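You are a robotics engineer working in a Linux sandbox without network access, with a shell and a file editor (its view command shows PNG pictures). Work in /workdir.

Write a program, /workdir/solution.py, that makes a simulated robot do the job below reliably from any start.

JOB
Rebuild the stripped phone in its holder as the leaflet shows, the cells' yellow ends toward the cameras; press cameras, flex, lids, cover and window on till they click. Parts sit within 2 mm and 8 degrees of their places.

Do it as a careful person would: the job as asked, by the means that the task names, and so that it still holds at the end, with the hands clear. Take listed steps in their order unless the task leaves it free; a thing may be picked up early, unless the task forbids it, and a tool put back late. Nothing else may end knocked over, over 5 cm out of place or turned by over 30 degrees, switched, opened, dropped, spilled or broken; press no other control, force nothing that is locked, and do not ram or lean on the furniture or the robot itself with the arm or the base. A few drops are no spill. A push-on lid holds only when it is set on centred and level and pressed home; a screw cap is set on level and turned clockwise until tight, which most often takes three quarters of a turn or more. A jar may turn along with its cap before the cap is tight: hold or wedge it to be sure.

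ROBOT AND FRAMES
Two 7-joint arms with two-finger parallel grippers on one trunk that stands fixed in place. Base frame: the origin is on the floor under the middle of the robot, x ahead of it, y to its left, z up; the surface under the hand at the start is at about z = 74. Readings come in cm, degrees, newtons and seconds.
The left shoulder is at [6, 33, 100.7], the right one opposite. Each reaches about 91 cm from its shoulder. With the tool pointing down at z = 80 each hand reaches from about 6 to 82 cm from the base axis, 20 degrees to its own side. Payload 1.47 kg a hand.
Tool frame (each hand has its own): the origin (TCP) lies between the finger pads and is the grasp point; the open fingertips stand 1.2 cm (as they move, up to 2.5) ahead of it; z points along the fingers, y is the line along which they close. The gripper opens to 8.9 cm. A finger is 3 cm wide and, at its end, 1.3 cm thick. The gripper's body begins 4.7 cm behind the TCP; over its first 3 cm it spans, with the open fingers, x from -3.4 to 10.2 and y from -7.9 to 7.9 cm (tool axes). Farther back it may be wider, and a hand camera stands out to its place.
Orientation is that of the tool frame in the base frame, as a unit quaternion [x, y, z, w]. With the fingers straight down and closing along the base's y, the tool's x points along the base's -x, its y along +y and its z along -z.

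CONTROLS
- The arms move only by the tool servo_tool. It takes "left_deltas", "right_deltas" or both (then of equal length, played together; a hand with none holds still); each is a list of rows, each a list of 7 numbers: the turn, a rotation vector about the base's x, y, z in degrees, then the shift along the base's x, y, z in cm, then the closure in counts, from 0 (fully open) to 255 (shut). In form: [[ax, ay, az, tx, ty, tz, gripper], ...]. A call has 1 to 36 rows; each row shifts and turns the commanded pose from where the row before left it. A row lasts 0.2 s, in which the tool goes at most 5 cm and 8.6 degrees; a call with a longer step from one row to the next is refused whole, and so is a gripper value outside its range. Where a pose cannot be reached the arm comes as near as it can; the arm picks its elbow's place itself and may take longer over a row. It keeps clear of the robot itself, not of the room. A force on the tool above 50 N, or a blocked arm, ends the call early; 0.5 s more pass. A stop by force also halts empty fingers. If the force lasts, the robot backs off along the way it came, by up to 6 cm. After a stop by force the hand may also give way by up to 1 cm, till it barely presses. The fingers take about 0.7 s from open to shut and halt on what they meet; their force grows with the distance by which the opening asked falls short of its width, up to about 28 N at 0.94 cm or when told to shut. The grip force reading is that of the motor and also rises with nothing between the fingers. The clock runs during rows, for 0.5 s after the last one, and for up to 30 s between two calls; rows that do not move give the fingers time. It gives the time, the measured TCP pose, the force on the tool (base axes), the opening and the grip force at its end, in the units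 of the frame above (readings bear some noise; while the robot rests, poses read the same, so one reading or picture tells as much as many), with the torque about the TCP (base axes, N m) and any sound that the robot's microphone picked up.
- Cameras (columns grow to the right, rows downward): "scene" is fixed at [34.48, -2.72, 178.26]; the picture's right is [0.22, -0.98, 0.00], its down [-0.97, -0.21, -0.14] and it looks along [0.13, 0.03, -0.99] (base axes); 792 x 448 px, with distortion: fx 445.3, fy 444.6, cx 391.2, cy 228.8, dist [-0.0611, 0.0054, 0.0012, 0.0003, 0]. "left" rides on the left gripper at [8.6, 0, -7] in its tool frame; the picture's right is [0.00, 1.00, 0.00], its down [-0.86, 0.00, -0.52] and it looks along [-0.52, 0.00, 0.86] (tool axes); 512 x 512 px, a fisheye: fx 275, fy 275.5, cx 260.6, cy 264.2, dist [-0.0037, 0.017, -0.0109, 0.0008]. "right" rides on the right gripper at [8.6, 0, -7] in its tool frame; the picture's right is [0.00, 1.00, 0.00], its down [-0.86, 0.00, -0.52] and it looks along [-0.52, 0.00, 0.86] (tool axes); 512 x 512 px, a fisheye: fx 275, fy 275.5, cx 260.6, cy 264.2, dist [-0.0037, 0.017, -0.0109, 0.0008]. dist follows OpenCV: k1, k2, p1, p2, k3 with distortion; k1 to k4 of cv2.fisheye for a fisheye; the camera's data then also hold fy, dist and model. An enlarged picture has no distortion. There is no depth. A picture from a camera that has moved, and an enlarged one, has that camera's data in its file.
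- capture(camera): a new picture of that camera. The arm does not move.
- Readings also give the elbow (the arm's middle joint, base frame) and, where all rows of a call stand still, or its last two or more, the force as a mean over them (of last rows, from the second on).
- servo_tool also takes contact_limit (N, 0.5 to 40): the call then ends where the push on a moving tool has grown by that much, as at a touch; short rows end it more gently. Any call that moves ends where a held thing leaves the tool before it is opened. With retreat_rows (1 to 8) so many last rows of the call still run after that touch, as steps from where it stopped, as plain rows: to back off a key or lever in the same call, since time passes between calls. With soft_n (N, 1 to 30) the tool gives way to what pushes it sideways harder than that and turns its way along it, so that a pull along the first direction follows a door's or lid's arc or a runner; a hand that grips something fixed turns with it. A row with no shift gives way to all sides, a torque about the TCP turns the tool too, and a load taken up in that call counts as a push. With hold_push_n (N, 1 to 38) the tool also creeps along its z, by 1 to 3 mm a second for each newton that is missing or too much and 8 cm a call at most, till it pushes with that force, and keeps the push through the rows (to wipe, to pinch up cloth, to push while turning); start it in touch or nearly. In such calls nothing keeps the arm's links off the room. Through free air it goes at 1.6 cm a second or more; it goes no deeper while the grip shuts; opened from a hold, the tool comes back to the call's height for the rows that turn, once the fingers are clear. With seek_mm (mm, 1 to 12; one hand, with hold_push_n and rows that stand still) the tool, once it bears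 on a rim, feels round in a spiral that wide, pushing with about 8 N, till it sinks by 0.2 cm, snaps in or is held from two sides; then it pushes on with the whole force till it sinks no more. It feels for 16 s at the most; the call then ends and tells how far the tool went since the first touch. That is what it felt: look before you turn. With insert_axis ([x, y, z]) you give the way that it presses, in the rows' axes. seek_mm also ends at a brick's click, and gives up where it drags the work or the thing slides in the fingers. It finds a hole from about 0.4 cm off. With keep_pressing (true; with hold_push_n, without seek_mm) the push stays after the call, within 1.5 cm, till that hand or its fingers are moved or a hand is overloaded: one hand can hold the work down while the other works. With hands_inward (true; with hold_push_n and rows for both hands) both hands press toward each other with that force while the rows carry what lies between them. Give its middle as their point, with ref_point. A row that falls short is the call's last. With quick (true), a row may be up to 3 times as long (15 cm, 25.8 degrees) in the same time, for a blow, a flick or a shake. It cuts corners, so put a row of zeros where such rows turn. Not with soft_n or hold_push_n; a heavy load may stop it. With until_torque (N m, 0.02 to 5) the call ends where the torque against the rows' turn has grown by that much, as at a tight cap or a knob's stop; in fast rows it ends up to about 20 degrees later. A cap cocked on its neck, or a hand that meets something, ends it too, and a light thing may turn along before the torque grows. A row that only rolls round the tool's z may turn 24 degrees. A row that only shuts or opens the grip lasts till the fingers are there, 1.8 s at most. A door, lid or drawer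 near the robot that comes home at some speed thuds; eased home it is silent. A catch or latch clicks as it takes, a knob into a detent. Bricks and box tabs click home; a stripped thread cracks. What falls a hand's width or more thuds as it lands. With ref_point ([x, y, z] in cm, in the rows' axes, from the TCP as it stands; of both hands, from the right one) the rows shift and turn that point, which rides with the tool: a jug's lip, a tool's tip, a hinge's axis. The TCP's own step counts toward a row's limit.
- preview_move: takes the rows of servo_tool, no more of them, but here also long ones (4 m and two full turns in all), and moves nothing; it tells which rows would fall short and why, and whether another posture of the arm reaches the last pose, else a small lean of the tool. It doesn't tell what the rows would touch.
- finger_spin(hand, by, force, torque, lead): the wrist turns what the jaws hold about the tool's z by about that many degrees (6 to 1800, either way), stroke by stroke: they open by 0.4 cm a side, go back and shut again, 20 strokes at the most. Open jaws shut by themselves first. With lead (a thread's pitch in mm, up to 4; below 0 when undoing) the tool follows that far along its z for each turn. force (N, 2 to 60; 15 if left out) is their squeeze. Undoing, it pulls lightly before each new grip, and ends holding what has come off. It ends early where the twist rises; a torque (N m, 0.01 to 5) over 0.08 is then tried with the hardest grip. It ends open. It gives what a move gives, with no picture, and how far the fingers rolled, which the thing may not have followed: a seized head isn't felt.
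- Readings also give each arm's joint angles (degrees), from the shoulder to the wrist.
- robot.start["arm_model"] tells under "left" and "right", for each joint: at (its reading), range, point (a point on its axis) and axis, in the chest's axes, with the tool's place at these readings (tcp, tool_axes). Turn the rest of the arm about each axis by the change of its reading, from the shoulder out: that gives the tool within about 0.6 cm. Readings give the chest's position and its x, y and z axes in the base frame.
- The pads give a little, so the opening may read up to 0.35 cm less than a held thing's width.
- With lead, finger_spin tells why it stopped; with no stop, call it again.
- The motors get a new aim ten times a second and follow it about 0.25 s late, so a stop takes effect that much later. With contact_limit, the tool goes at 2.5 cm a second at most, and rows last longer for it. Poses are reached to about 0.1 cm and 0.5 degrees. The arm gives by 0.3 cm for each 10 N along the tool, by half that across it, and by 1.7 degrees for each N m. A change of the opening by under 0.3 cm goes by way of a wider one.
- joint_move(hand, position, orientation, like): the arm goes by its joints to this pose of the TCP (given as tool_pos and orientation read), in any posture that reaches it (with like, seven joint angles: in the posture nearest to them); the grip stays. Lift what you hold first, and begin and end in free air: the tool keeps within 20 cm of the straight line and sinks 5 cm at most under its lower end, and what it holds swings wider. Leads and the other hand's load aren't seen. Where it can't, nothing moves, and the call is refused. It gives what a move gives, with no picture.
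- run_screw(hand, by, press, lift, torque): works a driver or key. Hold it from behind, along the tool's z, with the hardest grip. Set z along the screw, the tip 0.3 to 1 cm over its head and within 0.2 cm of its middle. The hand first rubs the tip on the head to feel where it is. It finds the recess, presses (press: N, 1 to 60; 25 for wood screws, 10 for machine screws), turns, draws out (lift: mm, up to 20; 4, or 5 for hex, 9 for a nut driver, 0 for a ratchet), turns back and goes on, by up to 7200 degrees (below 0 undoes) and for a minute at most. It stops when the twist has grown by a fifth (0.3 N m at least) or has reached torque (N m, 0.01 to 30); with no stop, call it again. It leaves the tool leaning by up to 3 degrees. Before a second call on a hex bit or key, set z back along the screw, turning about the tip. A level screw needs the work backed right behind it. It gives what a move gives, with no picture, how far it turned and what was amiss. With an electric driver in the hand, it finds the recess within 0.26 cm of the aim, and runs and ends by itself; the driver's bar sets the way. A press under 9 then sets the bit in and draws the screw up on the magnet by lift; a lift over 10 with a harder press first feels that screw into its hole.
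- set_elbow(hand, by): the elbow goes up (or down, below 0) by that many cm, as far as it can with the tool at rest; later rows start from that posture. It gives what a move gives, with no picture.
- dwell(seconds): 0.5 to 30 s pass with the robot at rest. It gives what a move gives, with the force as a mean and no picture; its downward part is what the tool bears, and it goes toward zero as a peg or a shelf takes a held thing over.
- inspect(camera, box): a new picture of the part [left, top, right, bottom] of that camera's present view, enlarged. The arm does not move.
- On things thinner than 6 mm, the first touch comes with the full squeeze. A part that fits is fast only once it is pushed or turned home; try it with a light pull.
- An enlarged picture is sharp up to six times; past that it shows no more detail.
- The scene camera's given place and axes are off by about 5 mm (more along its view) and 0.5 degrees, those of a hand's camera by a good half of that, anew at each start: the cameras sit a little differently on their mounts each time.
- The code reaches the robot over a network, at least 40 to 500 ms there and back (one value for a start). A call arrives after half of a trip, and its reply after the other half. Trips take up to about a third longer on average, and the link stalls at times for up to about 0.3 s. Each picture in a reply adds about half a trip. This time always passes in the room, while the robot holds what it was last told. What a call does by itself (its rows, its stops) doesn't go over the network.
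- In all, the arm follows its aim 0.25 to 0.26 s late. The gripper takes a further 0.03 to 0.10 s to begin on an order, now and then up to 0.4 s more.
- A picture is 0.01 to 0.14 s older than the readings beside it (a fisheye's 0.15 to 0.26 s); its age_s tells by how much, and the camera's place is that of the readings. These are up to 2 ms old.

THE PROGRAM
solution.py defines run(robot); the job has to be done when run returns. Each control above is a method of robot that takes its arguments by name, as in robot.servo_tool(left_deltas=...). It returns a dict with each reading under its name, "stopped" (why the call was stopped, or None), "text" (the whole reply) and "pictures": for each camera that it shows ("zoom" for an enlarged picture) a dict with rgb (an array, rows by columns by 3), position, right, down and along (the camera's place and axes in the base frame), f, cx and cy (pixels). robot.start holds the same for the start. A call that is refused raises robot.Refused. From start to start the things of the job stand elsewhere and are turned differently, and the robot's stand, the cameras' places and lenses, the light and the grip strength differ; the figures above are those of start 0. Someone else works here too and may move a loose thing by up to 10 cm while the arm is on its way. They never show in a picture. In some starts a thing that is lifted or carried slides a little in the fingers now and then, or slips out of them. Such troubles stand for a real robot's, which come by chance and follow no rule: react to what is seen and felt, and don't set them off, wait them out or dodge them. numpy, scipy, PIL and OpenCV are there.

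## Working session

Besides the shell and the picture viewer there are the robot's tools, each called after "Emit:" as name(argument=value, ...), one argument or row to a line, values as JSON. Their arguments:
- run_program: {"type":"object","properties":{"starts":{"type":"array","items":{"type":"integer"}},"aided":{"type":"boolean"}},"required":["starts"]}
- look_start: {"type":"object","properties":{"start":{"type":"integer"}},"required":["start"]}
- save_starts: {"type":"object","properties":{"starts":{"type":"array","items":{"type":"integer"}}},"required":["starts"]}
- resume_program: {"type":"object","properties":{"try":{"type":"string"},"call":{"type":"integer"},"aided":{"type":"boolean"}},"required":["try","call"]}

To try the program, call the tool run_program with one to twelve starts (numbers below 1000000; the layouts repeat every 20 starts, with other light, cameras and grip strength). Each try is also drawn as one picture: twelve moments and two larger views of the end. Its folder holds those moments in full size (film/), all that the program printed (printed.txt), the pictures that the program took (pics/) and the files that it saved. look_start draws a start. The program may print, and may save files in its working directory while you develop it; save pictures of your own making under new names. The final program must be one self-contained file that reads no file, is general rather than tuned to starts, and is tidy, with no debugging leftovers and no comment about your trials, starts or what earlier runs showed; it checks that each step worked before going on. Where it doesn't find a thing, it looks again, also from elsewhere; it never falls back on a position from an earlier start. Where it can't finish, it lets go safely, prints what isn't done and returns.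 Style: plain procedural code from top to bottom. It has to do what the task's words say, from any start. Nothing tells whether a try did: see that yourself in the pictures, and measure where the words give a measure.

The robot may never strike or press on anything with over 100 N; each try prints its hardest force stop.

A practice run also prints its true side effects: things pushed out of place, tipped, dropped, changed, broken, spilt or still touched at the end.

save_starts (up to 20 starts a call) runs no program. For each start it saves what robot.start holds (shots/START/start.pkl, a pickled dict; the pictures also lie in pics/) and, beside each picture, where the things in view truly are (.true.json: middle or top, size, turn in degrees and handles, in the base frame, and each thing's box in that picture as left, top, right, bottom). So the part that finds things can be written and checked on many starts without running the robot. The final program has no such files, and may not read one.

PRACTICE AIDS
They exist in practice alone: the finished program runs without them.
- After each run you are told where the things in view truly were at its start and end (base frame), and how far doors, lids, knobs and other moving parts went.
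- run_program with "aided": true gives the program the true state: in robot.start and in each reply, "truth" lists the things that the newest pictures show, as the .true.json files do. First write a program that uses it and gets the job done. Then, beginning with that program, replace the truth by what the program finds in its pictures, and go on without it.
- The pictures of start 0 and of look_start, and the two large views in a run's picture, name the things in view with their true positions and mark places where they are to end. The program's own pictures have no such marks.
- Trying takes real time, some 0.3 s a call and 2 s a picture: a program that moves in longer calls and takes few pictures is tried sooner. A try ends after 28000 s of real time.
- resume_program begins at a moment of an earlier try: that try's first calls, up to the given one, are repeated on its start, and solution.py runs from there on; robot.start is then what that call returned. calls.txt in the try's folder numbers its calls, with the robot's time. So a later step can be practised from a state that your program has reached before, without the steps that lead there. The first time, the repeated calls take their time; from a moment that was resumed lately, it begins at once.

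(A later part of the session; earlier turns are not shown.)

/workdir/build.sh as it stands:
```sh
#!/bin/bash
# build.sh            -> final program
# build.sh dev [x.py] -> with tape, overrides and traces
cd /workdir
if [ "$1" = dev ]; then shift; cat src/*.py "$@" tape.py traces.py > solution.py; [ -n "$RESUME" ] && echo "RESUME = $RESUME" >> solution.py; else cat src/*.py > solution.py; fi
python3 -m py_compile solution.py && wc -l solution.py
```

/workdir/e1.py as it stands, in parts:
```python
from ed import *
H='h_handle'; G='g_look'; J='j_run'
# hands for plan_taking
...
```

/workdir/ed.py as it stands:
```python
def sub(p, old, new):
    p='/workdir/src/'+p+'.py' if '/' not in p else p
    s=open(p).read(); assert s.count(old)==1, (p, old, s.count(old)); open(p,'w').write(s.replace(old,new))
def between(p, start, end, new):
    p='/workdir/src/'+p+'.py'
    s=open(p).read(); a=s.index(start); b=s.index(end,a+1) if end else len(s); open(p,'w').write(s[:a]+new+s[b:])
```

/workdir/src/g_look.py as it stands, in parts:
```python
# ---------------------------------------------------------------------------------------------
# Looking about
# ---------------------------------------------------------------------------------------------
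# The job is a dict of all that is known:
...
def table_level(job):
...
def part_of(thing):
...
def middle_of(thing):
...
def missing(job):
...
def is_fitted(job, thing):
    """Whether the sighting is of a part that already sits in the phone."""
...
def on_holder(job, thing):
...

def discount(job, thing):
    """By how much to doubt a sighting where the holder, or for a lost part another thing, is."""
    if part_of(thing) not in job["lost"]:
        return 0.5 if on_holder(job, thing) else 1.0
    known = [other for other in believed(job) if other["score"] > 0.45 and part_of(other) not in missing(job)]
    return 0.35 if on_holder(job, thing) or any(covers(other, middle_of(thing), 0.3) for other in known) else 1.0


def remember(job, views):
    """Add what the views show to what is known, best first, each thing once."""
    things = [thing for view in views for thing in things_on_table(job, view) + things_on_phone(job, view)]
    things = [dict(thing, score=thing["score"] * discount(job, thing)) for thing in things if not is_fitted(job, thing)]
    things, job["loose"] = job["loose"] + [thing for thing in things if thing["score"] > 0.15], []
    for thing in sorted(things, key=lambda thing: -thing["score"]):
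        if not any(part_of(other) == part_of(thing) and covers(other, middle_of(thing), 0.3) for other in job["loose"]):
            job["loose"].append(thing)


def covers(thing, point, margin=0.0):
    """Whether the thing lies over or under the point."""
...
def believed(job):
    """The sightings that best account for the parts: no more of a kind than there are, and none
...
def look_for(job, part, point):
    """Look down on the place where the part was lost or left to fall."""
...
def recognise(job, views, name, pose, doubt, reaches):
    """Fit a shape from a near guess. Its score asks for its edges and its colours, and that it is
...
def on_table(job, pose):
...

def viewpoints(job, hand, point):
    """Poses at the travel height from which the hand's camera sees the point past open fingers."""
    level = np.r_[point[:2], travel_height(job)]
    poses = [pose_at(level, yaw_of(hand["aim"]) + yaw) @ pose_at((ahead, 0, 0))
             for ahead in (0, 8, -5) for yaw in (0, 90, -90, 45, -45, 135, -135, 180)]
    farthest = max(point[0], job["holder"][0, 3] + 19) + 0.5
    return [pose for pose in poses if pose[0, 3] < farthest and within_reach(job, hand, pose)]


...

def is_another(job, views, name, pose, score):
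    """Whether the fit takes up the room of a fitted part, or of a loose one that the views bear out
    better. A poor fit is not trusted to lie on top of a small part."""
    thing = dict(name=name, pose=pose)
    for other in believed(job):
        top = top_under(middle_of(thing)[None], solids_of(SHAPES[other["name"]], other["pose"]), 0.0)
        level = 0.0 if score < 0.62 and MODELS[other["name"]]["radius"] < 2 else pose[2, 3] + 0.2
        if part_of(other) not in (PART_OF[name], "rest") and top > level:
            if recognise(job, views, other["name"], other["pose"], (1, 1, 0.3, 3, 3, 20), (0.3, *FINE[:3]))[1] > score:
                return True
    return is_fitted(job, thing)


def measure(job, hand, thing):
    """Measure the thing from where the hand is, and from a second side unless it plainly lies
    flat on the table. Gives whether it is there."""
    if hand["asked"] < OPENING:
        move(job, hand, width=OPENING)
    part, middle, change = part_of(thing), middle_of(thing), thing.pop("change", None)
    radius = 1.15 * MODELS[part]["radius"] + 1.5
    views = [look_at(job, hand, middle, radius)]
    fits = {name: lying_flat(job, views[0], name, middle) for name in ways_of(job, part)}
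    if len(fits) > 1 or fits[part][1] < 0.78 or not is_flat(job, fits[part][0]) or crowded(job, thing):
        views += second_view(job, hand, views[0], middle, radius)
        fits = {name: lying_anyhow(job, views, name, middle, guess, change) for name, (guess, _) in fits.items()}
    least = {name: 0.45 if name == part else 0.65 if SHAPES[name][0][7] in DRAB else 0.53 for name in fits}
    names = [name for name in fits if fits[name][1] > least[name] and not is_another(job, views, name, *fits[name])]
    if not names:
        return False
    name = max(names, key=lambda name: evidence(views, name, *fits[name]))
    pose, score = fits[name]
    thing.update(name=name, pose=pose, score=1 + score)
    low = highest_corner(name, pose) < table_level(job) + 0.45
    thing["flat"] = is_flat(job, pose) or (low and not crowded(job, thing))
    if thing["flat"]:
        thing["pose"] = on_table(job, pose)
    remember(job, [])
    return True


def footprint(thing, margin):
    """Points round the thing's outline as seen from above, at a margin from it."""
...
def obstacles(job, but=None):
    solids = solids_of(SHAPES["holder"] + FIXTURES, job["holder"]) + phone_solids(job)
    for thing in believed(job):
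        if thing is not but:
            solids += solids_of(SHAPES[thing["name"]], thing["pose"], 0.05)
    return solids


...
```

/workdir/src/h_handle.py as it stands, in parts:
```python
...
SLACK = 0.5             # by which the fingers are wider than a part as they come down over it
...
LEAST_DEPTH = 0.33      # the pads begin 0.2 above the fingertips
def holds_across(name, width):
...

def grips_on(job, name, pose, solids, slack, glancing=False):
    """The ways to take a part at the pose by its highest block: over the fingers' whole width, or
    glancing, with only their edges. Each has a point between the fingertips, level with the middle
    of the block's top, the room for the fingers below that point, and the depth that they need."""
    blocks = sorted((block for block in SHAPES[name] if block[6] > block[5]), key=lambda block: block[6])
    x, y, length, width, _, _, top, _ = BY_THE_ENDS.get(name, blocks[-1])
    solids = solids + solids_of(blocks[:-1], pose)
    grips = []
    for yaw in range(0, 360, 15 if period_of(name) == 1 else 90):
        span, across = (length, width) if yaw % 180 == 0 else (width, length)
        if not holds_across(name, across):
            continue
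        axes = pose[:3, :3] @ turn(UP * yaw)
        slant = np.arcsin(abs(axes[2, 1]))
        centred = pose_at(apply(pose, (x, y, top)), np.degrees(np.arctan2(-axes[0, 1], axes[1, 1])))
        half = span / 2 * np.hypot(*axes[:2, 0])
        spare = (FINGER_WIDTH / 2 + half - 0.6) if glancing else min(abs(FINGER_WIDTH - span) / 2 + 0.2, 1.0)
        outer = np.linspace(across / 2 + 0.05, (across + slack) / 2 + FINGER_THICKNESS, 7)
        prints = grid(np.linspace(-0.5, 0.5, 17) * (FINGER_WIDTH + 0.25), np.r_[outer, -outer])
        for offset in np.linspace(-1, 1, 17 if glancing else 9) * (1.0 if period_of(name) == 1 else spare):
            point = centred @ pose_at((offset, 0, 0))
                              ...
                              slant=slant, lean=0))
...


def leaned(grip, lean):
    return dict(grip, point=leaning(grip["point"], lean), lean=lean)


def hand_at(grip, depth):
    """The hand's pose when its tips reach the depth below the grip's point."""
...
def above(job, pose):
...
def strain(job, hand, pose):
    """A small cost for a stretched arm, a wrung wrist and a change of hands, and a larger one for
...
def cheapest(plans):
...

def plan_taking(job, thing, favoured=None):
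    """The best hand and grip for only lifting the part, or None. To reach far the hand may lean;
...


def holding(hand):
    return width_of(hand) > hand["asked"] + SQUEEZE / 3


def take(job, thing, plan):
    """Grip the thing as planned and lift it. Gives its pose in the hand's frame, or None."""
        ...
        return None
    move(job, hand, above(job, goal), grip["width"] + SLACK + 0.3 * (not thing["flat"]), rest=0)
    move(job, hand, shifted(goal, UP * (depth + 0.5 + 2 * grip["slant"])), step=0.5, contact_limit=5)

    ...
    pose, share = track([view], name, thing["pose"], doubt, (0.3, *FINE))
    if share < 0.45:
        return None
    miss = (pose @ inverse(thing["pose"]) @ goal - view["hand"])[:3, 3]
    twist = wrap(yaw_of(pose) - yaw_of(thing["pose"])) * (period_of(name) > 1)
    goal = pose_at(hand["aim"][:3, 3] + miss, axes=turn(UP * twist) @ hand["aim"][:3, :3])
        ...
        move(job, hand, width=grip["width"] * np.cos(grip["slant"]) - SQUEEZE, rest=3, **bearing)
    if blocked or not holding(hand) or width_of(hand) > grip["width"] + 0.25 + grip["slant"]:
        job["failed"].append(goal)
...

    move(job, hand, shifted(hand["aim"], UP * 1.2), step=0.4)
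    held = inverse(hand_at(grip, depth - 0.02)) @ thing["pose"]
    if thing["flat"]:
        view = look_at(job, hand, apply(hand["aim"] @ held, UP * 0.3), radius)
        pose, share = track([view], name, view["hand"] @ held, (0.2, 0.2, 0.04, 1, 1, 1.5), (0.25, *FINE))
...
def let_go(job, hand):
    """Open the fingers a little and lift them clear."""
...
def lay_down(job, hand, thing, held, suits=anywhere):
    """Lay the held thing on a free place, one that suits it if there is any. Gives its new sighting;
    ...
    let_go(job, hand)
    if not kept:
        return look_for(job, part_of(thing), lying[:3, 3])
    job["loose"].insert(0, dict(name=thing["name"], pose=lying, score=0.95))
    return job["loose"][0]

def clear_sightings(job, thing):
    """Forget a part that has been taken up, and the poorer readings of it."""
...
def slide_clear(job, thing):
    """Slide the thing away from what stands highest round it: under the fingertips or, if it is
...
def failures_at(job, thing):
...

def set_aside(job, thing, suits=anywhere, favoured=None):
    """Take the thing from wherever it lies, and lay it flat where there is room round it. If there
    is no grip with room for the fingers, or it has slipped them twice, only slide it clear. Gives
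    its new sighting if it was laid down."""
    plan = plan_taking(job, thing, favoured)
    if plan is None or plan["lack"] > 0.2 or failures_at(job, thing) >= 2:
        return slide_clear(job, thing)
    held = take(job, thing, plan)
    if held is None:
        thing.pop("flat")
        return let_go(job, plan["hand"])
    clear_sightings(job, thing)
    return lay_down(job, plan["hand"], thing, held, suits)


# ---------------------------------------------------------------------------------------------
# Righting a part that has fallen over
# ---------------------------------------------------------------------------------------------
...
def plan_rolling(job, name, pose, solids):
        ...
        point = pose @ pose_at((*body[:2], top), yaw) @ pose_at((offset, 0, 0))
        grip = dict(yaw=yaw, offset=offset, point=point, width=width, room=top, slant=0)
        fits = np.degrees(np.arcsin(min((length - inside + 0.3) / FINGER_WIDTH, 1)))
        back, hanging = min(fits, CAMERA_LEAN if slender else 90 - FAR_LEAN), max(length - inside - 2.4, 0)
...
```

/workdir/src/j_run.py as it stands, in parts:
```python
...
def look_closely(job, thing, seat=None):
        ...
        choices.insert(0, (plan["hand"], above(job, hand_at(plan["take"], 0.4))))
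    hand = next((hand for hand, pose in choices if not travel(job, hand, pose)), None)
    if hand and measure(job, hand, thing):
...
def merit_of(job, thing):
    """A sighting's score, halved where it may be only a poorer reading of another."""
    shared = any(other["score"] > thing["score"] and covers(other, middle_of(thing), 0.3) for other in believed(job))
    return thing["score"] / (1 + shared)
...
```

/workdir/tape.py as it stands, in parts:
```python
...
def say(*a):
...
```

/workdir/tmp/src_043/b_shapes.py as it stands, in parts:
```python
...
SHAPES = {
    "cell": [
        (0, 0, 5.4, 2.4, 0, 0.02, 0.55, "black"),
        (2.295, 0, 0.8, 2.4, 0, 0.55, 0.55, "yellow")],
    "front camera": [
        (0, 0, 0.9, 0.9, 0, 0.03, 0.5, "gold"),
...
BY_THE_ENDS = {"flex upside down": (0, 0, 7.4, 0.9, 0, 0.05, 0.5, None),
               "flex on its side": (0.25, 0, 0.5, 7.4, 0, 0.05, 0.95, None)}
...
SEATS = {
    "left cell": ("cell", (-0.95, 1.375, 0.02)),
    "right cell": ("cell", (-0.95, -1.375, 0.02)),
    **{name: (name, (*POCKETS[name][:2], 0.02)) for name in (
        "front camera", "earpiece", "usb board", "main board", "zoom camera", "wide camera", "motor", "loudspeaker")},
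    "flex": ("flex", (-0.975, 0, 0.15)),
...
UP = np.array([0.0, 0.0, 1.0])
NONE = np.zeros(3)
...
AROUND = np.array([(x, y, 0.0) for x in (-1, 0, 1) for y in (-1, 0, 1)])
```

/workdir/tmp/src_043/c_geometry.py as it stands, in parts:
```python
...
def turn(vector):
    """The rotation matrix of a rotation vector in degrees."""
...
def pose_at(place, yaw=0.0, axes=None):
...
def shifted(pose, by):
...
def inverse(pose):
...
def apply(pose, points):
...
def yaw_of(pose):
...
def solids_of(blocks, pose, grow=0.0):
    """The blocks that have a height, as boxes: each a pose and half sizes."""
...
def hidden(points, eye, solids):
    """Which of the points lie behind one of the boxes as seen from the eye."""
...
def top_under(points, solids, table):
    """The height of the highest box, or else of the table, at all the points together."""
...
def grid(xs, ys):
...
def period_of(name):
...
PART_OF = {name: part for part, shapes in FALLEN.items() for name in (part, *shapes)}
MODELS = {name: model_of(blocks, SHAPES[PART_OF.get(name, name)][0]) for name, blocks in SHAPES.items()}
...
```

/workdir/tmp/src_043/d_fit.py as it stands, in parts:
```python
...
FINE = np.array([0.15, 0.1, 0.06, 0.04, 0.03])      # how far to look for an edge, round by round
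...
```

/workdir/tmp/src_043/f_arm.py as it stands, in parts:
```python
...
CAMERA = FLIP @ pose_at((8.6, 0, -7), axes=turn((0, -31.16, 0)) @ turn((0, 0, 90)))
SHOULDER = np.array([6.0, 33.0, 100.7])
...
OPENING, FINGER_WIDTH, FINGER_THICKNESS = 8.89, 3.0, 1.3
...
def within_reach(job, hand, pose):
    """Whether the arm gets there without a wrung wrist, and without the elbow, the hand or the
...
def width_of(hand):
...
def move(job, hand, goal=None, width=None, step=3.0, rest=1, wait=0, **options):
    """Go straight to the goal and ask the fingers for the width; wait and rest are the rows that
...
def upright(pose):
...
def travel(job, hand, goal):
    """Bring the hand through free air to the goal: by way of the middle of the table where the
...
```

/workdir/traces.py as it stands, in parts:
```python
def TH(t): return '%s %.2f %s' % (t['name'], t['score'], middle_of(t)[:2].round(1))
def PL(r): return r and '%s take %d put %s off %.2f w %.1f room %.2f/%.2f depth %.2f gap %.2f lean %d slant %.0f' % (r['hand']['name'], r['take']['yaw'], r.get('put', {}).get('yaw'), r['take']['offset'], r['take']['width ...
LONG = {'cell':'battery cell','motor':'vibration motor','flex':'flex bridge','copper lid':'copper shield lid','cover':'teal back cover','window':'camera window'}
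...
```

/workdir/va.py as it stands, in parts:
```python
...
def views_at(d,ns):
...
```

```bash
cd /workdir && export OMP_NUM_THREADS=1 && cp -r src tmp/src_045 && cat > e2.py <<'E'
from ed import *
H='h_handle'; G='g_look'; J='j_run'
# A, C
between(G,'def is_another(','def measure(','''def is_another(job, views, name, pose, score):
    """Whether the fit takes up the room of a fitted part, or of a loose one that the views bear out
    better. Only a good fit is trusted to lie on top of its like or of a small part."""
    thing, good = dict(name=name, pose=pose), score > 0.7
    for other in believed(job):
        top = top_under(middle_of(thing)[None], solids_of(SHAPES[other["name"]], other["pose"]), 0.0)
        level = pose[2, 3] + 0.2 if good or MODELS[other["name"]]["radius"] > 2.5 else 0.0
        if part_of(other) not in (PART_OF[name], "rest") and top > level:
            if recognise(job, views, other["name"], other["pose"], (1, 1, 0.3, 3, 3, 20), (0.3, *FINE[:3]))[1] > score:
                return True
    return is_fitted(job, thing) and not (good and pose[2, 3] > job["holder"][2, 3] + 0.4)


''')
# B
between(G,'def discount(','def remember(','''def may_be_misread(thing, other):
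    """Whether a sighting may be only a poorer reading of another. Nothing on the large, plain
    things looks like a small part."""
    plain = MODELS[other["name"]]["radius"] > 5 > MODELS[thing["name"]]["radius"]
    return not plain and covers(other, middle_of(thing), 0.3)


def discount(job, thing):
    """By how much to doubt a sighting where the holder, or for a lost part another thing, is."""
    if part_of(thing) not in job["lost"]:
        return 0.5 if on_holder(job, thing) else 1.0
    known = [other for other in believed(job) if other["score"] > 0.45 and part_of(other) not in missing(job)]
    return 0.35 if on_holder(job, thing) or any(may_be_misread(thing, other) for other in known) else 1.0


''')
sub(J,'''other["score"] > thing["score"] and covers(other, middle_of(thing), 0.3) for other in believed(job))''','''other["score"] > thing["score"] and may_be_misread(thing, other) for other in believed(job))''')
# D
sub(G,'''        if thing is not but:
            solids += solids_of(SHAPES[thing["name"]], thing["pose"], 0.05)
''','''        if thing is not but:
            lies = thing["name"] == "rest" or ("flat" not in thing and thing["pose"][2, 3] < table_level(job))
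            solids += solids_of(SHAPES[thing["name"]], on_table(job, thing["pose"]) if lies else thing["pose"], 0.05)
''')
# E
sub(G,'''def viewpoints(job, hand, point):
    """Poses at the travel height from which the hand's camera sees the point past open fingers."""''','''def screened(job, pose, point):
    """The share of what is close round the point that the holder hides from a hand at the pose."""
    solids = solids_of(SHAPES["holder"], job["holder"], -0.02)
    return hidden(point + 0.5 * AROUND, apply(pose, CAMERA[:3, 3]), solids).mean()


def viewpoints(job, hand, point):
    """Poses at the travel height from which the hand's camera sees the point past open fingers,
    those with the clearest view first."""''')
sub(G,'''    return [pose for pose in poses if pose[0, 3] < farthest and within_reach(job, hand, pose)]
''','''    poses = [pose for pose in poses if pose[0, 3] < farthest and within_reach(job, hand, pose)]
    return sorted(poses, key=lambda pose: screened(job, pose, point))
''')
sub(J,'''    hand = next((hand for hand, pose in choices''','''    choices.sort(key=lambda choice: screened(job, choice[1], middle_of(thing)))
    hand = next((hand for hand, pose in choices''')
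between(H,'def grips_on(','def leaned(','''def grips_on(job, name, pose, solids, slack, glancing=False, skews=(0,)):
    """The ways to take a part at the pose by its highest block: over the fingers' whole width, or
    glancing, with only their edges; square-on, or askew so that the fingers turn it as they close.
    Each has a point between the fingertips, level with the middle of the block's top, the room for
    the fingers below that point, and the depth that they need."""
    blocks = sorted((block for block in SHAPES[name] if block[6] > block[5]), key=lambda block: block[6])
    x, y, length, width, _, _, top, _ = BY_THE_ENDS.get(name, blocks[-1])
    solids = solids + solids_of(blocks[:-1], pose)
    grips = []
    for yaw, skew in product(range(0, 360, 15 if period_of(name) == 1 else 90), skews):
        span, across = (length, width) if yaw % 180 == 0 else (width, length)
        if not holds_across(name, across):
            continue
        axes = pose[:3, :3] @ turn(UP * (yaw + skew))
        slant, wide = np.arcsin(abs(axes[2, 1])), np.abs(turn(UP * skew)[1]) @ (span, across, 0)
        centred = pose_at(apply(pose, (x, y, top)), np.degrees(np.arctan2(-axes[0, 1], axes[1, 1])))
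        half = span / 2 * np.hypot(*axes[:2, 0])
        spare = (FINGER_WIDTH / 2 + half - 0.6) if glancing else min(abs(FINGER_WIDTH - span) / 2 + 0.2, 1.0)
        outer = np.linspace(across / 2 + 0.05, (wide + slack) / 2 + FINGER_THICKNESS, 7)
        prints = grid(np.linspace(-0.5, 0.5, 17) * (FINGER_WIDTH + 0.25), np.r_[outer, -outer])
        for offset in np.linspace(-1, 1, 17 if glancing else 9) * (1.0 if period_of(name) == 1 else spare):
            point = centred @ pose_at((offset, 0, 0))
            room = point[2, 3] - top_under(apply(point, prints), solids, table_level(job))
            ends = np.clip((offset - FINGER_WIDTH / 2, offset + FINGER_WIDTH / 2), -half, half) + (0.4, -0.4)
            need = LEAST_DEPTH + across / 2 * np.sin(slant) - max(ends * axes[2, 0])
            grips.append(dict(yaw=yaw, skew=skew, offset=offset, point=point, width=across, wide=wide, half=half,
                              room=room, need=need, slant=slant, lean=0))
    return grips


''')
between(H,'def plan_taking(','def holding(','''def plan_taking(job, thing, favoured=None, skews=(0,)):
    """The best hand and grip for only lifting the part, or None. To reach far the hand may lean;
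    it then needs more depth where its low corner is beyond the part."""
    name, slack = thing["name"], SLACK + 0.3 * (not thing.get("flat", True))
    far = np.linalg.norm(np.abs(middle_of(thing)[:2]) - SHOULDER[:2]) > 70
    leans = [0, *(way * lean for lean in (4, 8, 12, 17, 22, 28)[:6 if far else 3] for way in (1, -1))]
    plans = []
    for straight in grips_on(job, name, thing["pose"], obstacles(job, thing), slack, True, skews):
        awkward = straight["slant"] + 0.08 * abs(straight["offset"]) + 0.012 * abs(straight["skew"])
        awkward += 0.3 * screened(job, hand_at(straight, 0), middle_of(thing))
        for hand in job["hands"]:
            for lean in leans:
                grip, angle = leaned(straight, lean), np.radians(abs(lean))
                beyond = np.sign(lean) * grip["offset"] + FINGER_WIDTH / 2 * np.cos(angle) - grip["half"] + 0.4
                need = grip["need"] + max(beyond, 0) * np.tan(angle)
                depth = min(grip["room"], max(min(MODELS[name]["height"] + 0.05, 0.6), need + 0.25))
                lack, effort = max(need + 0.07 - depth, 0), strain(job, hand, hand_at(grip, depth))
                if effort < np.inf:
                    cost = 3 * lack + awkward + 0.03 * abs(lean) + effort - 0.3 * (hand is favoured)
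                    plans.append(dict(cost=cost, hand=hand, take=grip, depth=max(depth, need), lack=lack))
                    break
    return cheapest(plans)


''')
sub(H,'''    move(job, hand, above(job, goal), grip["width"] + SLACK + 0.3''','''    move(job, hand, above(job, goal), grip["wide"] + SLACK + 0.3''')
sub(H,'''    if share < 0.45:
        return None
    miss =''','''    if share < 0.45:
        job["failed"].append(goal)
        return None
    miss =''')
sub(H,'''width_of(hand) > grip["width"] + 0.25 + grip["slant"]:''','''width_of(hand) > grip["wide"] + 0.25 + grip["slant"]:''')
sub(H,'''    move(job, hand, shifted(hand["aim"], UP * 1.2), step=0.4)
    held = inverse(hand_at(grip, depth - 0.02)) @ thing["pose"]
    if thing["flat"]:
''','''    # What lies partly under the phone is drawn out first.
    if top_under(footprint(thing, 0.1), solids_of(SHAPES["holder"], job["holder"]), 0.0) > grip["point"][2, 3] + 0.6:
        outward = np.sign(grip["offset"]) * upright(goal)[:3, 0]
        move(job, hand, shifted(hand["aim"], 0.9 * outward + 0.15 * UP), step=0.15, rest=0)
    move(job, hand, shifted(hand["aim"], UP * 1.2), step=0.4)
    held = inverse(hand_at(grip, depth - 0.02)) @ thing["pose"] @ pose_at(NONE, grip["skew"])
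    if thing["flat"] and not grip["skew"]:
''')
sub(H,'''        grip = dict(yaw=yaw, offset=offset, point=point, width=width, room=top, slant=0)
''','''        grip = dict(yaw=yaw, skew=0, offset=offset, point=point, width=width, wide=width, room=top, slant=0)
''')
between(H,'def set_aside(','\n\n# ------','''def set_aside(job, thing, suits=anywhere, favoured=None):
    """Take the thing from wherever it lies, and lay it flat where there is room round it. If there
    is no grip with room for the fingers, or it has slipped them twice, only slide it clear. Gives
    its new sighting if it was laid down."""
    plan = plan_taking(job, thing, favoured)
    if plan and plan["lack"] > 0.05 and MODELS[thing["name"]]["radius"] < 1.6 and period_of(thing["name"]) > 1:
        plan = plan_taking(job, thing, favoured, range(-40, 41, 8))
    if plan is None or plan["lack"] > 0.2 or failures_at(job, thing) >= 2:
        slide_clear(job, thing)
    elif (held := take(job, thing, plan)) is None:
        thing.pop("flat")
        let_go(job, plan["hand"])
    else:
        clear_sightings(job, thing)
        return lay_down(job, plan["hand"], thing, held, suits)
    return None
''')
sub(H,'''    if not kept:
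        return look_for(job, part_of(thing), lying[:3, 3])
''','''    if not kept:
        look_for(job, part_of(thing), lying[:3, 3])
        return None
''')
E
PYTHONPATH=. python3 e2.py && ./build.sh && python3 lint.py 120
sed -i "s/lean %d slant %.0f' % (/lean %d slant %.0f skew %d' % (/; s/np.degrees(r\['take'\]\['slant'\]))$/np.degrees(r['take']['slant']), r['take']['skew'])/" traces.py; grep -n "^def PL" traces.py | cut -c1-500
cat > t74.py <<'E'
from va import *
job,_=views_at('045_start78',[]); job['busy']=job['hands'][0]; job['filled']=['left cell','right cell']
job['loose']=[t for t in job['loose'] if t['name'] not in('front camera','window')]
for name in ('front camera','earpiece','zoom camera on its side','motor'):
 for y in (3.5,3.35,3.15,2.95):
  out=[]
  for yaw in (0,8,20,33,45,70):
    thing=dict(name=name,pose=job['holder']@pose_at((4,-y,-1.55),yaw),score=1.8,flat=False)
    t0=time.time(); plan=plan_taking(job,thing); l0=plan['lack']
    if l0>0.05 and period_of(name)>1: plan=plan_taking(job,thing,None,range(-40,41,8))
    out.append('%.1f>%.1f s%d o%.1f'%(l0,plan['lack'],plan['take']['skew'],plan['take']['offset']))
  print(name,y,' | '.join(out),round(time.time()-t0,1))
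E
python3 t74.py
```

```text
2189 solution.py
unused top {'run'}
anywhere unused {'pose'}
lines 2190 over 120: 0 over 130: 0
2:def PL(r): return r and '%s take %d put %s off %.2f w %.1f room %.2f/%.2f depth %.2f gap %.2f lean %d slant %.0f skew %d' % (r['hand']['name'], r['take']['yaw'], r.get('put', {}).get('yaw'), r['take']['offset'], r['take']['width'], r['take']['room'], r.get('put', {}).get('room', 0), r['depth'], r.get('gap', 0), r['take']['lean'], np.degrees(r['take']['slant']), r['take']['skew'])
front camera 3.5 0.0>0.0 s0 o-1.2 | 1.7>0.0 s-8 o-1.2 | 1.7>0.0 s-16 o-1.4 | 1.7>0.0 s-32 o-1.2 | 1.7>0.0 s-40 o-1.4 | 1.7>0.0 s16 o-1.4 2.4
front camera 3.35 0.0>0.0 s0 o-1.4 | 1.7>0.0 s-8 o-1.4 | 1.7>1.7 s0 o-0.2 | 1.7>0.0 s-32 o-1.4 | 1.7>1.7 s0 o0.0 | 1.7>1.7 s0 o0.0 2.4
front camera 3.15 1.7>1.7 s0 o0.0 | 1.7>1.7 s0 o0.0 | 1.7>1.7 s0 o-0.3 | 1.7>1.7 s0 o0.0 | 1.7>1.7 s0 o0.0 | 1.7>1.7 s0 o0.0 2.5
front camera 2.95 1.7>1.7 s0 o0.0 | 1.7>1.7 s0 o-0.8 | 1.7>1.7 s0 o-0.5 | 1.7>1.7 s0 o0.0 | 1.7>1.7 s0 o0.0 | 1.7>1.7 s0 o0.0 2.5
earpiece 3.5 0.0>0.0 s0 o-1.3 | 0.0>0.0 s0 o-1.5 | 1.7>0.0 s-8 o-1.7 | 1.7>0.0 s-24 o-1.5 | 1.7>0.0 s-32 o-1.7 | 1.7>0.0 s16 o-1.3 2.5
earpiece 3.35 0.0>0.0 s0 o-1.3 | 0.0>0.0 s0 o-1.7 | 1.7>0.0 s-8 o-1.7 | 1.7>0.0 s-24 o-1.7 | 1.7>0.0 s-40 o-1.5 | 1.7>1.7 s0 o0.0 2.4
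earpiece 3.15 0.0>0.0 s0 o-1.5 | 1.7>0.0 s-8 o-1.5 | 1.7>0.0 s-16 o-1.7 | 1.7>0.0 s-32 o-1.5 | 1.7>0.0 s-40 o-1.7 | 1.7>1.7 s0 o0.0 2.4
earpiece 2.95 0.0>0.0 s0 o-1.7 | 1.7>0.0 s-8 o-1.7 | 1.7>1.7 s0 o0.2 | 1.7>0.0 s-32 o-1.7 | 1.7>1.7 s0 o0.0 | 1.7>1.7 s0 o0.0 2.7
zoom camera on its side 3.5 0.0>0.0 s0 o-1.1 | 0.0>0.0 s0 o-1.5 | 1.0>0.0 s-16 o-1.3 | 1.0>0.0 s-24 o-1.5 | 1.0>0.0 s-40 o-1.3 | 1.0>1.0 s0 o0.0 2.5
zoom camera on its side 3.35 0.0>0.0 s0 o-1.3 | 1.0>0.0 s-8 o-1.3 | 1.0>0.0 s-16 o-1.5 | 1.0>0.0 s-32 o-1.3 | 1.0>0.0 s-40 o-1.5 | 1.0>1.0 s0 o0.0 2.6
zoom camera on its side 3.15 0.0>0.0 s0 o-1.5 | 1.0>0.0 s-8 o-1.5 | 1.0>1.0 s0 o-0.4 | 1.0>0.0 s-32 o-1.5 | 1.0>1.0 s0 o0.0 | 1.0>1.0 s0 o0.0 2.8
zoom camera on its side 2.95 1.0>1.0 s0 o0.0 | 1.0>1.0 s0 o0.0 | 1.0>1.0 s0 o-0.6 | 1.0>1.0 s0 o-0.2 | 1.0>1.0 s0 o0.0 | 1.0>1.0 s0 o0.2 2.6
motor 3.5 1.7>1.7 s0 o0.0 | 1.7>1.7 s0 o0.0 | 1.7>1.7 s0 o0.0 | 1.7>1.7 s0 o0.0 | 1.7>1.7 s0 o0.0 | 1.7>1.7 s0 o0.0 1.2
motor 3.35 1.7>1.7 s0 o0.0 | 1.7>1.7 s0 o0.0 | 1.7>1.7 s0 o0.0 | 1.7>1.7 s0 o0.0 | 1.7>1.7 s0 o0.0 | 1.7>1.7 s0 o0.0 1.3
motor 3.15 1.7>1.7 s0 o0.0 | 1.7>1.7 s0 o0.0 | 1.7>1.7 s0 o0.0 | 1.7>1.7 s0 o0.0 | 1.7>1.7 s0 o0.0 | 1.7>1.7 s0 o0.0 1.3
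motor 2.95 1.7>1.7 s0 o0.0 | 1.7>1.7 s0 o0.0 | 1.7>1.7 s0 o0.0 | 1.7>1.7 s0 o0.0 | 1.7>1.7 s0 o0.0 | 1.7>1.7 s0 o0.0 1.3
```

```bash
cd /workdir && export OMP_NUM_THREADS=1 && cat > e3.py <<'E'
from ed import *
H='h_handle'
sub(H,'''def grips_on(job, name, pose, solids, slack, glancing=False, skews=(0,)):
    """The ways to take a part at the pose by its highest block: over the fingers' whole width, or
    glancing, with only their edges; square-on, or askew so that the fingers turn it as they close.
''','''def grips_on(job, name, pose, solids, slack, edge=None, skews=(0,)):
    """The ways to take a part at the pose by its highest block: over the fingers' whole width, or
    with as little as an edge of them; square-on, or askew so that the fingers turn it as they close.
''')
sub(H,'''        spare = (FINGER_WIDTH / 2 + half - 0.6) if glancing else min(abs(FINGER_WIDTH - span) / 2 + 0.2, 1.0)
''','''        spare = min(abs(FINGER_WIDTH - span) / 2 + 0.2, 1.0)
        if edge:
            spare = FINGER_WIDTH / 2 - edge + (0.1 if period_of(name) == 1 else half)
''')
sub(H,'''np.linspace(-1, 1, 17 if glancing else 9) * (1.0 if period_of(name) == 1 else spare):''','''np.linspace(-spare, spare, 17 if edge else 9):''')
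sub(H,'def plan_taking(job, thing, favoured=None, skews=(0,)):','def plan_taking(job, thing, favoured=None, edge=0.6, skews=(0,)):')
sub(H,'slack, True, skews):','slack, edge, skews):')
sub(H,'''    if plan and plan["lack"] > 0.05 and MODELS[thing["name"]]["radius"] < 1.6 and period_of(thing["name"]) > 1:
        plan = plan_taking(job, thing, favoured, range(-40, 41, 8))
''','''    if plan and plan["lack"] > 0.05 and MODELS[thing["name"]]["radius"] < 1.6:
        skews = range(-42, 43, 6) if period_of(thing["name"]) > 1 else (0, 5, -5)
        plan = plan_taking(job, thing, favoured, 0.3, skews)
''')
E
PYTHONPATH=. python3 e3.py && ./build.sh && python3 lint.py 120
sed -i "s/if l0>0.05 and period_of(name)>1: plan=plan_taking(job,thing,None,range(-40,41,8))/if l0>0.05: plan=plan_taking(job,thing,None,0.3,range(-42,43,6) if period_of(name)>1 else (0,5,-5))/" t74.py; python3 t74.py
```

```text
2192 solution.py
unused top {'run'}
anywhere unused {'pose'}
lines 2193 over 120: 0 over 130: 0
front camera 3.5 0.0>0.0 s0 o-1.2 | 1.7>0.0 s0 o-1.4 | 1.7>0.0 s-6 o-1.6 | 1.7>0.0 s-24 o-1.4 | 1.7>0.0 s-36 o-1.4 | 1.7>0.0 s6 o-1.6 3.4
front camera 3.35 0.0>0.0 s0 o-1.4 | 1.7>0.0 s0 o-1.6 | 1.7>0.0 s-12 o-1.6 | 1.7>0.0 s-24 o-1.6 | 1.7>0.0 s-36 o-1.6 | 1.7>0.0 s12 o-1.6 4.2
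front camera 3.15 1.7>0.0 s0 o-1.4 | 1.7>0.0 s-6 o-1.6 | 1.7>0.0 s-18 o-1.6 | 1.7>0.0 s-30 o-1.6 | 1.7>0.0 s-42 o-1.6 | 1.7>0.0 s18 o-1.6 3.5
front camera 2.95 1.7>0.0 s0 o-1.6 | 1.7>1.7 s0 o-0.8 | 1.7>1.7 s0 o0.2 | 1.7>1.7 s0 o0.0 | 1.7>1.7 s0 o0.0 | 1.7>1.7 s0 o0.0 3.9
earpiece 3.5 0.0>0.0 s0 o-1.3 | 0.0>0.0 s0 o-1.5 | 1.7>0.0 s0 o-2.0 | 1.7>0.0 s-12 o-2.0 | 1.7>0.0 s-24 o-2.0 | 1.7>0.0 s12 o-1.6 3.4
earpiece 3.35 0.0>0.0 s0 o-1.3 | 0.0>0.0 s0 o-1.7 | 1.7>0.0 s0 o-2.0 | 1.7>0.0 s-18 o-2.0 | 1.7>0.0 s-30 o-2.0 | 1.7>0.0 s12 o-1.6 3.3
earpiece 3.15 0.0>0.0 s0 o-1.5 | 1.7>0.0 s0 o-1.7 | 1.7>0.0 s-6 o-2.0 | 1.7>0.0 s-24 o-2.0 | 1.7>0.0 s-30 o-2.0 | 1.7>0.0 s18 o-1.6 3.4
earpiece 2.95 0.0>0.0 s0 o-1.7 | 1.7>0.0 s0 o-2.0 | 1.7>0.0 s-12 o-2.0 | 1.7>0.0 s-24 o-2.0 | 1.7>0.0 s-36 o-2.0 | 1.7>1.7 s0 o0.0 4.6
zoom camera on its side 3.5 0.0>0.0 s0 o-1.1 | 0.0>0.0 s0 o-1.5 | 1.0>0.0 s0 o-1.8 | 1.0>0.0 s-18 o-1.8 | 1.0>0.0 s-30 o-1.8 | 1.0>0.0 s12 o-1.5 3.3
zoom camera on its side 3.35 0.0>0.0 s0 o-1.3 | 1.0>0.0 s0 o-1.6 | 1.0>0.0 s-6 o-1.8 | 1.0>0.0 s-24 o-1.8 | 1.0>0.0 s-36 o-1.8 | 1.0>0.0 s18 o-1.3 3.9
zoom camera on its side 3.15 0.0>0.0 s0 o-1.5 | 1.0>0.0 s0 o-1.8 | 1.0>0.0 s-12 o-1.8 | 1.0>0.0 s-24 o-1.8 | 1.0>0.0 s-36 o-1.8 | 1.0>0.0 s18 o-1.5 3.3
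zoom camera on its side 2.95 1.0>0.0 s0 o-1.8 | 1.0>0.0 s-6 o-1.8 | 1.0>0.0 s-18 o-1.8 | 1.0>0.0 s-30 o-1.8 | 1.0>0.0 s-42 o-1.8 | 1.0>1.0 s0 o0.6 3.2
motor 3.5 1.7>0.0 s0 o-1.1 | 1.7>0.0 s-5 o-1.3 | 1.7>0.0 s0 o-1.3 | 1.7>0.0 s0 o-1.3 | 1.7>0.0 s0 o-1.1 | 1.7>0.0 s0 o-1.3 5.8
motor 3.35 1.7>0.0 s0 o-1.3 | 1.7>1.7 s0 o0.0 | 1.7>0.0 s-5 o-1.3 | 1.7>1.7 s0 o0.0 | 1.7>0.0 s0 o-1.3 | 1.7>0.0 s5 o-1.3 6.6
motor 3.15 1.7>1.7 s0 o0.0 | 1.7>1.7 s0 o0.0 | 1.7>1.7 s0 o0.0 | 1.7>1.7 s0 o0.0 | 1.7>1.7 s0 o0.0 | 1.7>1.7 s0 o0.0 6.6
motor 2.95 1.7>1.7 s0 o0.0 | 1.7>1.7 s0 o0.0 | 1.7>1.7 s0 o0.0 | 1.7>1.7 s0 o0.0 | 1.7>1.7 s0 o0.0 | 1.7>1.7 s0 o0.0 5.1
```

```bash
cd /workdir && export OMP_NUM_THREADS=1 && cat > e4.py <<'E'
from ed import *
H='h_handle'
sub(H,'''        awkward = straight["slant"] + 0.08 * abs(straight["offset"]) + 0.012 * abs(straight["skew"])
        awkward += 0.3 * screened(job, hand_at(straight, 0), middle_of(thing))
''','''        offset, unseen = abs(straight["offset"]), screened(job, hand_at(straight, 0), middle_of(thing))
        thin = max(offset + 0.6 - FINGER_WIDTH / 2 - straight["half"], 0)
        awkward = straight["slant"] + 0.012 * abs(straight["skew"]) + 0.08 * offset + thin + 0.3 * unseen
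''')
E
PYTHONPATH=. python3 e4.py && python3 t74.py | head -4 && cat > exp18.py <<'E'

# let every small part fall once, over the phone or its edge; stop before the cover
_put_in, _dropped = put_in, set()
def put_in(job, seat, plan, held):
    start = job['robot'].start
    key = int(abs(start['left_joint angles'][0]) * 10 + abs(start['left_joint angles'][1]) * 10 + abs(start['right_joint angles'][0]) * 10 + start['pictures']['left']['f'] * 100)
    k = list(SEATS).index(seat)
    if seat in _dropped or seat in ('left cell', 'cover'):
        return _put_in(job, seat, plan, held)
    _dropped.add(seat)
    rng = np.random.default_rng(key + k)
    hand, name = plan["hand"], SEATS[seat][0]
    yaw = plan["put"]["yaw"] + (yaw_of(held) if period_of(name) == 1 else -plan["take"]["yaw"])
    spot = np.add(SEATS[seat][1], (rng.uniform(-1.5, 1.5), rng.uniform(-1.5, 1.5), 0))
    if rng.random() < 0.5:
        spot = np.array([rng.uniform(-6.5, 6.5), rng.choice((-1, 1)) * rng.uniform(3.0, 4.2), 0])
    goal = job["holder"] @ pose_at(spot, yaw + rng.uniform(-40, 40)) @ inverse(held)
    goal = above(job, pose_at(goal[:3, 3], yaw_of(goal)))
    if not within_reach(job, hand, goal) or travel(job, hand, goal):
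        return _put_in(job, seat, plan, held)
    move(job, hand, width=width_of(hand) + 0.5, rest=4)
    say('#%d DROP' % len(_T.log), seat, (goal @ held - job['holder'])[:2, 3])
    return False

_install = install
def install(job, seat):
    if seat == 'cover': raise RuntimeError('enough')
    return _install(job, seat)
E
./build.sh dev exp18.py; rm -f runs/03[0-9]_start*/tape*.bin
```

```text
front camera 3.5 0.0>0.0 s0 o-1.2 | 1.7>0.0 s-6 o-1.2 | 1.7>0.0 s-18 o-1.2 | 1.7>0.0 s-30 o-1.2 | 1.7>0.0 s-42 o-1.2 | 1.7>0.0 s18 o-1.2 3.2
front camera 3.35 0.0>0.0 s0 o-1.4 | 1.7>0.0 s-6 o-1.4 | 1.7>0.0 s-18 o-1.4 | 1.7>0.0 s-30 o-1.4 | 1.7>0.0 s-42 o-1.4 | 1.7>0.0 s18 o-1.4 4.3
front camera 3.15 1.7>0.0 s0 o-1.4 | 1.7>0.0 s-6 o-1.6 | 1.7>0.0 s-18 o-1.6 | 1.7>0.0 s-30 o-1.6 | 1.7>0.0 s-42 o-1.6 | 1.7>0.0 s18 o-1.6 4.7
front camera 2.95 1.7>0.0 s0 o-1.6 | 1.7>1.7 s0 o-0.8 | 1.7>1.7 s0 o0.2 | 1.7>1.7 s0 o0.0 | 1.7>1.7 s0 o0.0 | 1.7>1.7 s0 o0.0 6.5
2319 solution.py
```

Emit:
run_program(
  starts=[60,62,78,64],
)

```text
start 60: the program ran to its end; ended at 3128 s after 1508 calls; force stops 0; side effects: none; picture: runs/046_start60/film.png
truly, at the start (base frame, cm): battery cell middle [50.4, -20.3, 74.3], turned 76.0 degrees; battery cell middle [48.6, 17.2, 74.3], turned -134.0 degrees; earpiece middle [73.3, -13.8, 74.3], turned -9.0 degrees; main board middle [66.1, 20.4, 74.3], turned 138.0 degrees; usb board middle [54.8, 19.4, 74.3], turned 140.0 degrees; loudspeaker middle [40.8, 0.5, 74.3], turned 135.0 degrees; vibration motor middle [43.1, -14.0, 74.3], turned 133.0 degrees; wide camera middle [57.1, -13.8, 74.4], turned -172.0 degrees; zoom camera middle [43.9, 24.8, 74.4], turned 138.0 degrees; flex bridge middle [63.3, -12.5, 74.3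], turned 46.0 degrees; copper shield lid middle [41.0, 1.7, 74.6], turned -139.0 degrees; speaker lid middle [49.4, 9.0, 74.2], turned 138.0 degrees; teal back cover middle [64.5, -28.8, 74.5], turned 87.0 degrees; camera window middle [72.6, -19.9, 74.2], turned 155.0 degrees; end guide middle [41.8, 42.5, 75.1], turned -87.0 degrees; end guide middle [48.0, 42.6, 75.1], turned -94.0 degrees
truly, at the end (base frame, cm): battery cell middle [52.6, -1.3, 76.9], turned -90.0 degrees; battery cell middle [52.5, 1.4, 76.9], turned -90.0 degrees; earpiece middle [59.1, -0.2, 76.9], turned 90.0 degrees; main board middle [56.9, -0.9, 76.9], turned -90.0 degrees; usb board middle [48.5, 0.1, 76.9], turned -90.0 degrees; loudspeaker middle [48.5, -1.8, 76.9], turned 90.0 degrees; vibration motor middle [48.3, 2.0, 76.9], turned 26.0 degrees; front camera middle [59.1, -2.0, 76.9], turned 92.0 degrees; wide camera middle [58.7, 1.8, 77.0], turned -90.0 degrees; zoom camera middle [57.0, 1.8, 77.0], turned 2.0 degrees; flex bridge middle [52.5, 0.0, 77.1], turned 90.0 degrees; copper shield lid middle [57.1, -1.2, 77.1], turned 90.0 degrees; speaker lid middle [48.5, -1.8, 77.1], turned -90.0 degrees; teal back cover middle [64.5, -28.8, 74.5], turned 87.0 degrees; camera window middle [72.6, -19.9, 74.2], turned 155.0 degrees; laminating mould middle [48.0, 62.5, 76.6], turned -90.0 degrees
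Stopped: enough. Not done: cover, window
cpu 692 calls 1508 t 3128

start 62: the program ran to its end; ended at 3483 s after 1612 calls; force stops 0; side effects: none; picture: runs/046_start62/film.png
truly, at the start (base frame, cm): battery cell middle [32.6, -5.9, 74.3], turned 158.0 degrees; battery cell middle [54.2, 9.7, 74.3], turned 156.0 degrees; earpiece middle [42.7, -19.9, 74.3], turned -108.0 degrees; main board middle [36.5, 8.0, 74.3], turned 42.0 degrees; usb board middle [49.4, -19.2, 74.3], turned -86.0 degrees; loudspeaker middle [39.1, -19.8, 74.3], turned 69.0 degrees; vibration motor middle [54.7, -5.8, 74.3], turned 47.0 degrees; front camera middle [58.3, -23.0, 74.3], turned -33.0 degrees; wide camera middle [36.9, 3.2, 74.4], turned 42.0 degrees; zoom camera middle [61.4, 12.6, 74.4], turned 102.0 degrees; flex bridge middle [33.8, -34.6, 74.3], turned -29.0 degrees; speaker lid middle [58.9, -16.9, 75.3], turned 64.0 degrees; teal back cover middle [47.1, -33.1, 74.8], turned 80.0 degrees; camera window middle [45.8, -35.0, 74.2], turned -162.0 degrees; end guide middle [44.2, 32.5, 75.1], turned -88.0 degrees; end guide middle [38.0, 32.6, 75.1], turned -94.0 degrees
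truly, at the end (base frame, cm): battery cell middle [42.6, -11.4, 76.9], turned -90.0 degrees; battery cell middle [42.6, -8.6, 76.9], turned -90.0 degrees; earpiece middle [49.1, -10.2, 76.9], turned -90.0 degrees; main board middle [47.0, -11.0, 76.9], turned -90.0 degrees; usb board middle [38.5, -9.8, 76.9], turned -90.0 degrees; loudspeaker middle [38.5, -11.8, 76.9], turned -90.0 degrees; vibration motor middle [38.3, -8.0, 76.9], turned -169.0 degrees; front camera middle [49.1, -12.0, 76.9], turned 91.0 degrees; wide camera middle [48.8, -8.2, 77.0], turned 0.0 degrees; zoom camera middle [47.1, -8.2, 77.0], turned 0.0 degrees; flex bridge middle [42.5, -10.0, 77.1], turned 90.0 degrees; copper shield lid middle [47.2, -11.3, 77.1], turned 89.0 degrees; speaker lid middle [38.5, -11.8, 77.1], turned -90.0 degrees; teal back cover middle [46.6, 10.1, 74.5], turned -10.0 degrees; camera window middle [45.8, -35.0, 74.2], turned -162.0 degrees; laminating mould middle [38.0, 52.5, 76.6], turned -90.0 degrees
Stopped: enough. Not done: cover, window
cpu 688 calls 1612 t 3483

start 78: the program ran to its end; ended at 2580 s after 1425 calls; force stops 0; side effects: none; picture: runs/046_start78/film.png
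truly, at the start (base frame, cm): battery cell middle [61.4, 4.7, 74.3], turned 36.0 degrees; battery cell middle [24.0, -7.0, 74.3], turned 167.0 degrees; earpiece middle [28.2, 7.9, 74.3], turned -8.0 degrees; main board middle [54.0, 12.7, 74.3], turned -97.0 degrees; usb board middle [43.9, -15.7, 74.3], turned -19.0 degrees; loudspeaker middle [44.1, -28.4, 74.3], turned 81.0 degrees; vibration motor middle [25.7, -14.6, 74.3], turned -165.0 degrees; front camera middle [40.1, 20.4, 74.3], turned -127.0 degrees; wide camera middle [50.9, -18.0, 74.4], turned -167.0 degrees; zoom camera middle [32.4, 2.9, 74.4], turned 28.0 degrees; flex bridge middle [61.1, -17.7, 74.3], turned 55.0 degrees; copper shield lid middle [40.0, 6.2, 74.2], turned -15.0 degrees; speaker lid middle [30.7, -13.2, 74.2], turned -141.0 degrees; teal back cover middle [29.7, -26.0, 74.5], turned 62.0 degrees; camera window middle [47.6, -9.3, 74.9], turned -119.0 degrees; thumb nut middle [53.0, 32.7, 74.8], turned 90.0 degrees
truly, at the end (base frame, cm): battery cell middle [37.6, -3.6, 76.9], turned -90.0 degrees; battery cell middle [37.6, -6.4, 76.9], turned -90.0 degrees; earpiece middle [44.1, -5.2, 76.9], turned -90.0 degrees; main board middle [42.0, -5.9, 76.9], turned -90.0 degrees; usb board middle [33.5, -4.8, 76.9], turned -90.0 degrees; loudspeaker middle [33.5, -6.8, 76.9], turned 90.0 degrees; vibration motor middle [33.3, -3.0, 76.9], turned 79.0 degrees; front camera middle [44.0, -7.1, 76.9], turned 91.0 degrees; wide camera middle [43.7, -3.2, 77.0], turned -90.0 degrees; zoom camera middle [42.0, -3.2, 77.0], turned -88.0 degrees; flex bridge middle [37.5, -5.0, 77.1], turned -90.0 degrees; copper shield lid middle [42.2, -6.2, 77.1], turned -90.0 degrees; speaker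 lid middle [33.5, -6.8, 77.1], turned -91.0 degrees; teal back cover middle [29.7, -26.0, 74.5], turned 62.0 degrees; camera window middle [45.1, -21.2, 74.2], turned -72.0 degrees; laminating mould middle [33.0, 57.5, 76.6], turned -90.0 degrees
Stopped: enough. Not done: cover, window
cpu 618 calls 1425 t 2580

start 64: the program ran to its end; ended at 3047 s after 1580 calls; force stops 0; side effects: none; picture: runs/046_start64/film.png
truly, at the start (base frame, cm): battery cell middle [38.7, 11.7, 74.3], turned -6.0 degrees; battery cell middle [46.5, 11.7, 74.3], turned 147.0 degrees; earpiece middle [39.6, -13.8, 74.3], turned -166.0 degrees; main board middle [46.5, -17.7, 74.3], turned -167.0 degrees; usb board middle [25.1, -13.9, 74.3], turned 101.0 degrees; loudspeaker middle [24.7, -2.4, 74.3], turned 93.0 degrees; vibration motor middle [32.6, -20.4, 74.3], turned 69.0 degrees; front camera middle [33.9, 6.5, 74.3], turned -25.0 degrees; wide camera middle [25.3, 7.4, 74.4], turned -5.0 degrees; zoom camera middle [54.1, 17.7, 74.4], turned 175.0 degrees; flex bridge middle [58.1, -16.8, 74.3], turned 84.0 degrees; copper shield lid middle [35.2, 17.3, 74.2], turned -10.0 degrees; speaker lid middle [51.9, -21.0, 74.2], turned -81.0 degrees; teal back cover middle [32.2, -32.3, 74.5], turned 120.0 degrees; camera window middle [34.3, -16.0, 74.2], turned 25.0 degrees; parts rest middle [53.5, -5.0, 74.5], turned -90.0 degrees
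truly, at the end (base frame, cm): battery cell middle [37.5, -6.4, 76.9], turned -90.0 degrees; battery cell middle [37.6, -3.6, 76.9], turned -90.0 degrees; earpiece middle [44.1, -5.2, 76.9], turned -90.0 degrees; main board middle [42.0, -5.9, 76.9], turned -90.0 degrees; usb board middle [33.4, -4.8, 76.9], turned -90.0 degrees; loudspeaker middle [33.4, -6.8, 76.9], turned -90.0 degrees; vibration motor middle [33.3, -3.0, 76.9], turned 169.0 degrees; front camera middle [44.0, -7.1, 76.9], turned 1.0 degrees; wide camera middle [43.7, -3.2, 77.0], turned 89.0 degrees; zoom camera middle [42.0, -3.2, 77.0], turned 1.0 degrees; flex bridge middle [37.5, -5.0, 77.1], turned -90.0 degrees; copper shield lid middle [42.2, -6.2, 77.1], turned 90.0 degrees; speaker lid middle [33.4, -6.8, 77.1], turned -89.0 degrees; teal back cover middle [32.2, -32.3, 74.5], turned 120.0 degrees; camera window middle [34.3, -16.0, 74.2], turned 25.0 degrees; laminating mould middle [33.0, 57.5, 76.6], turned -90.0 degrees
Stopped: enough. Not done: cover, window
cpu 695 calls 1580 t 3047
```

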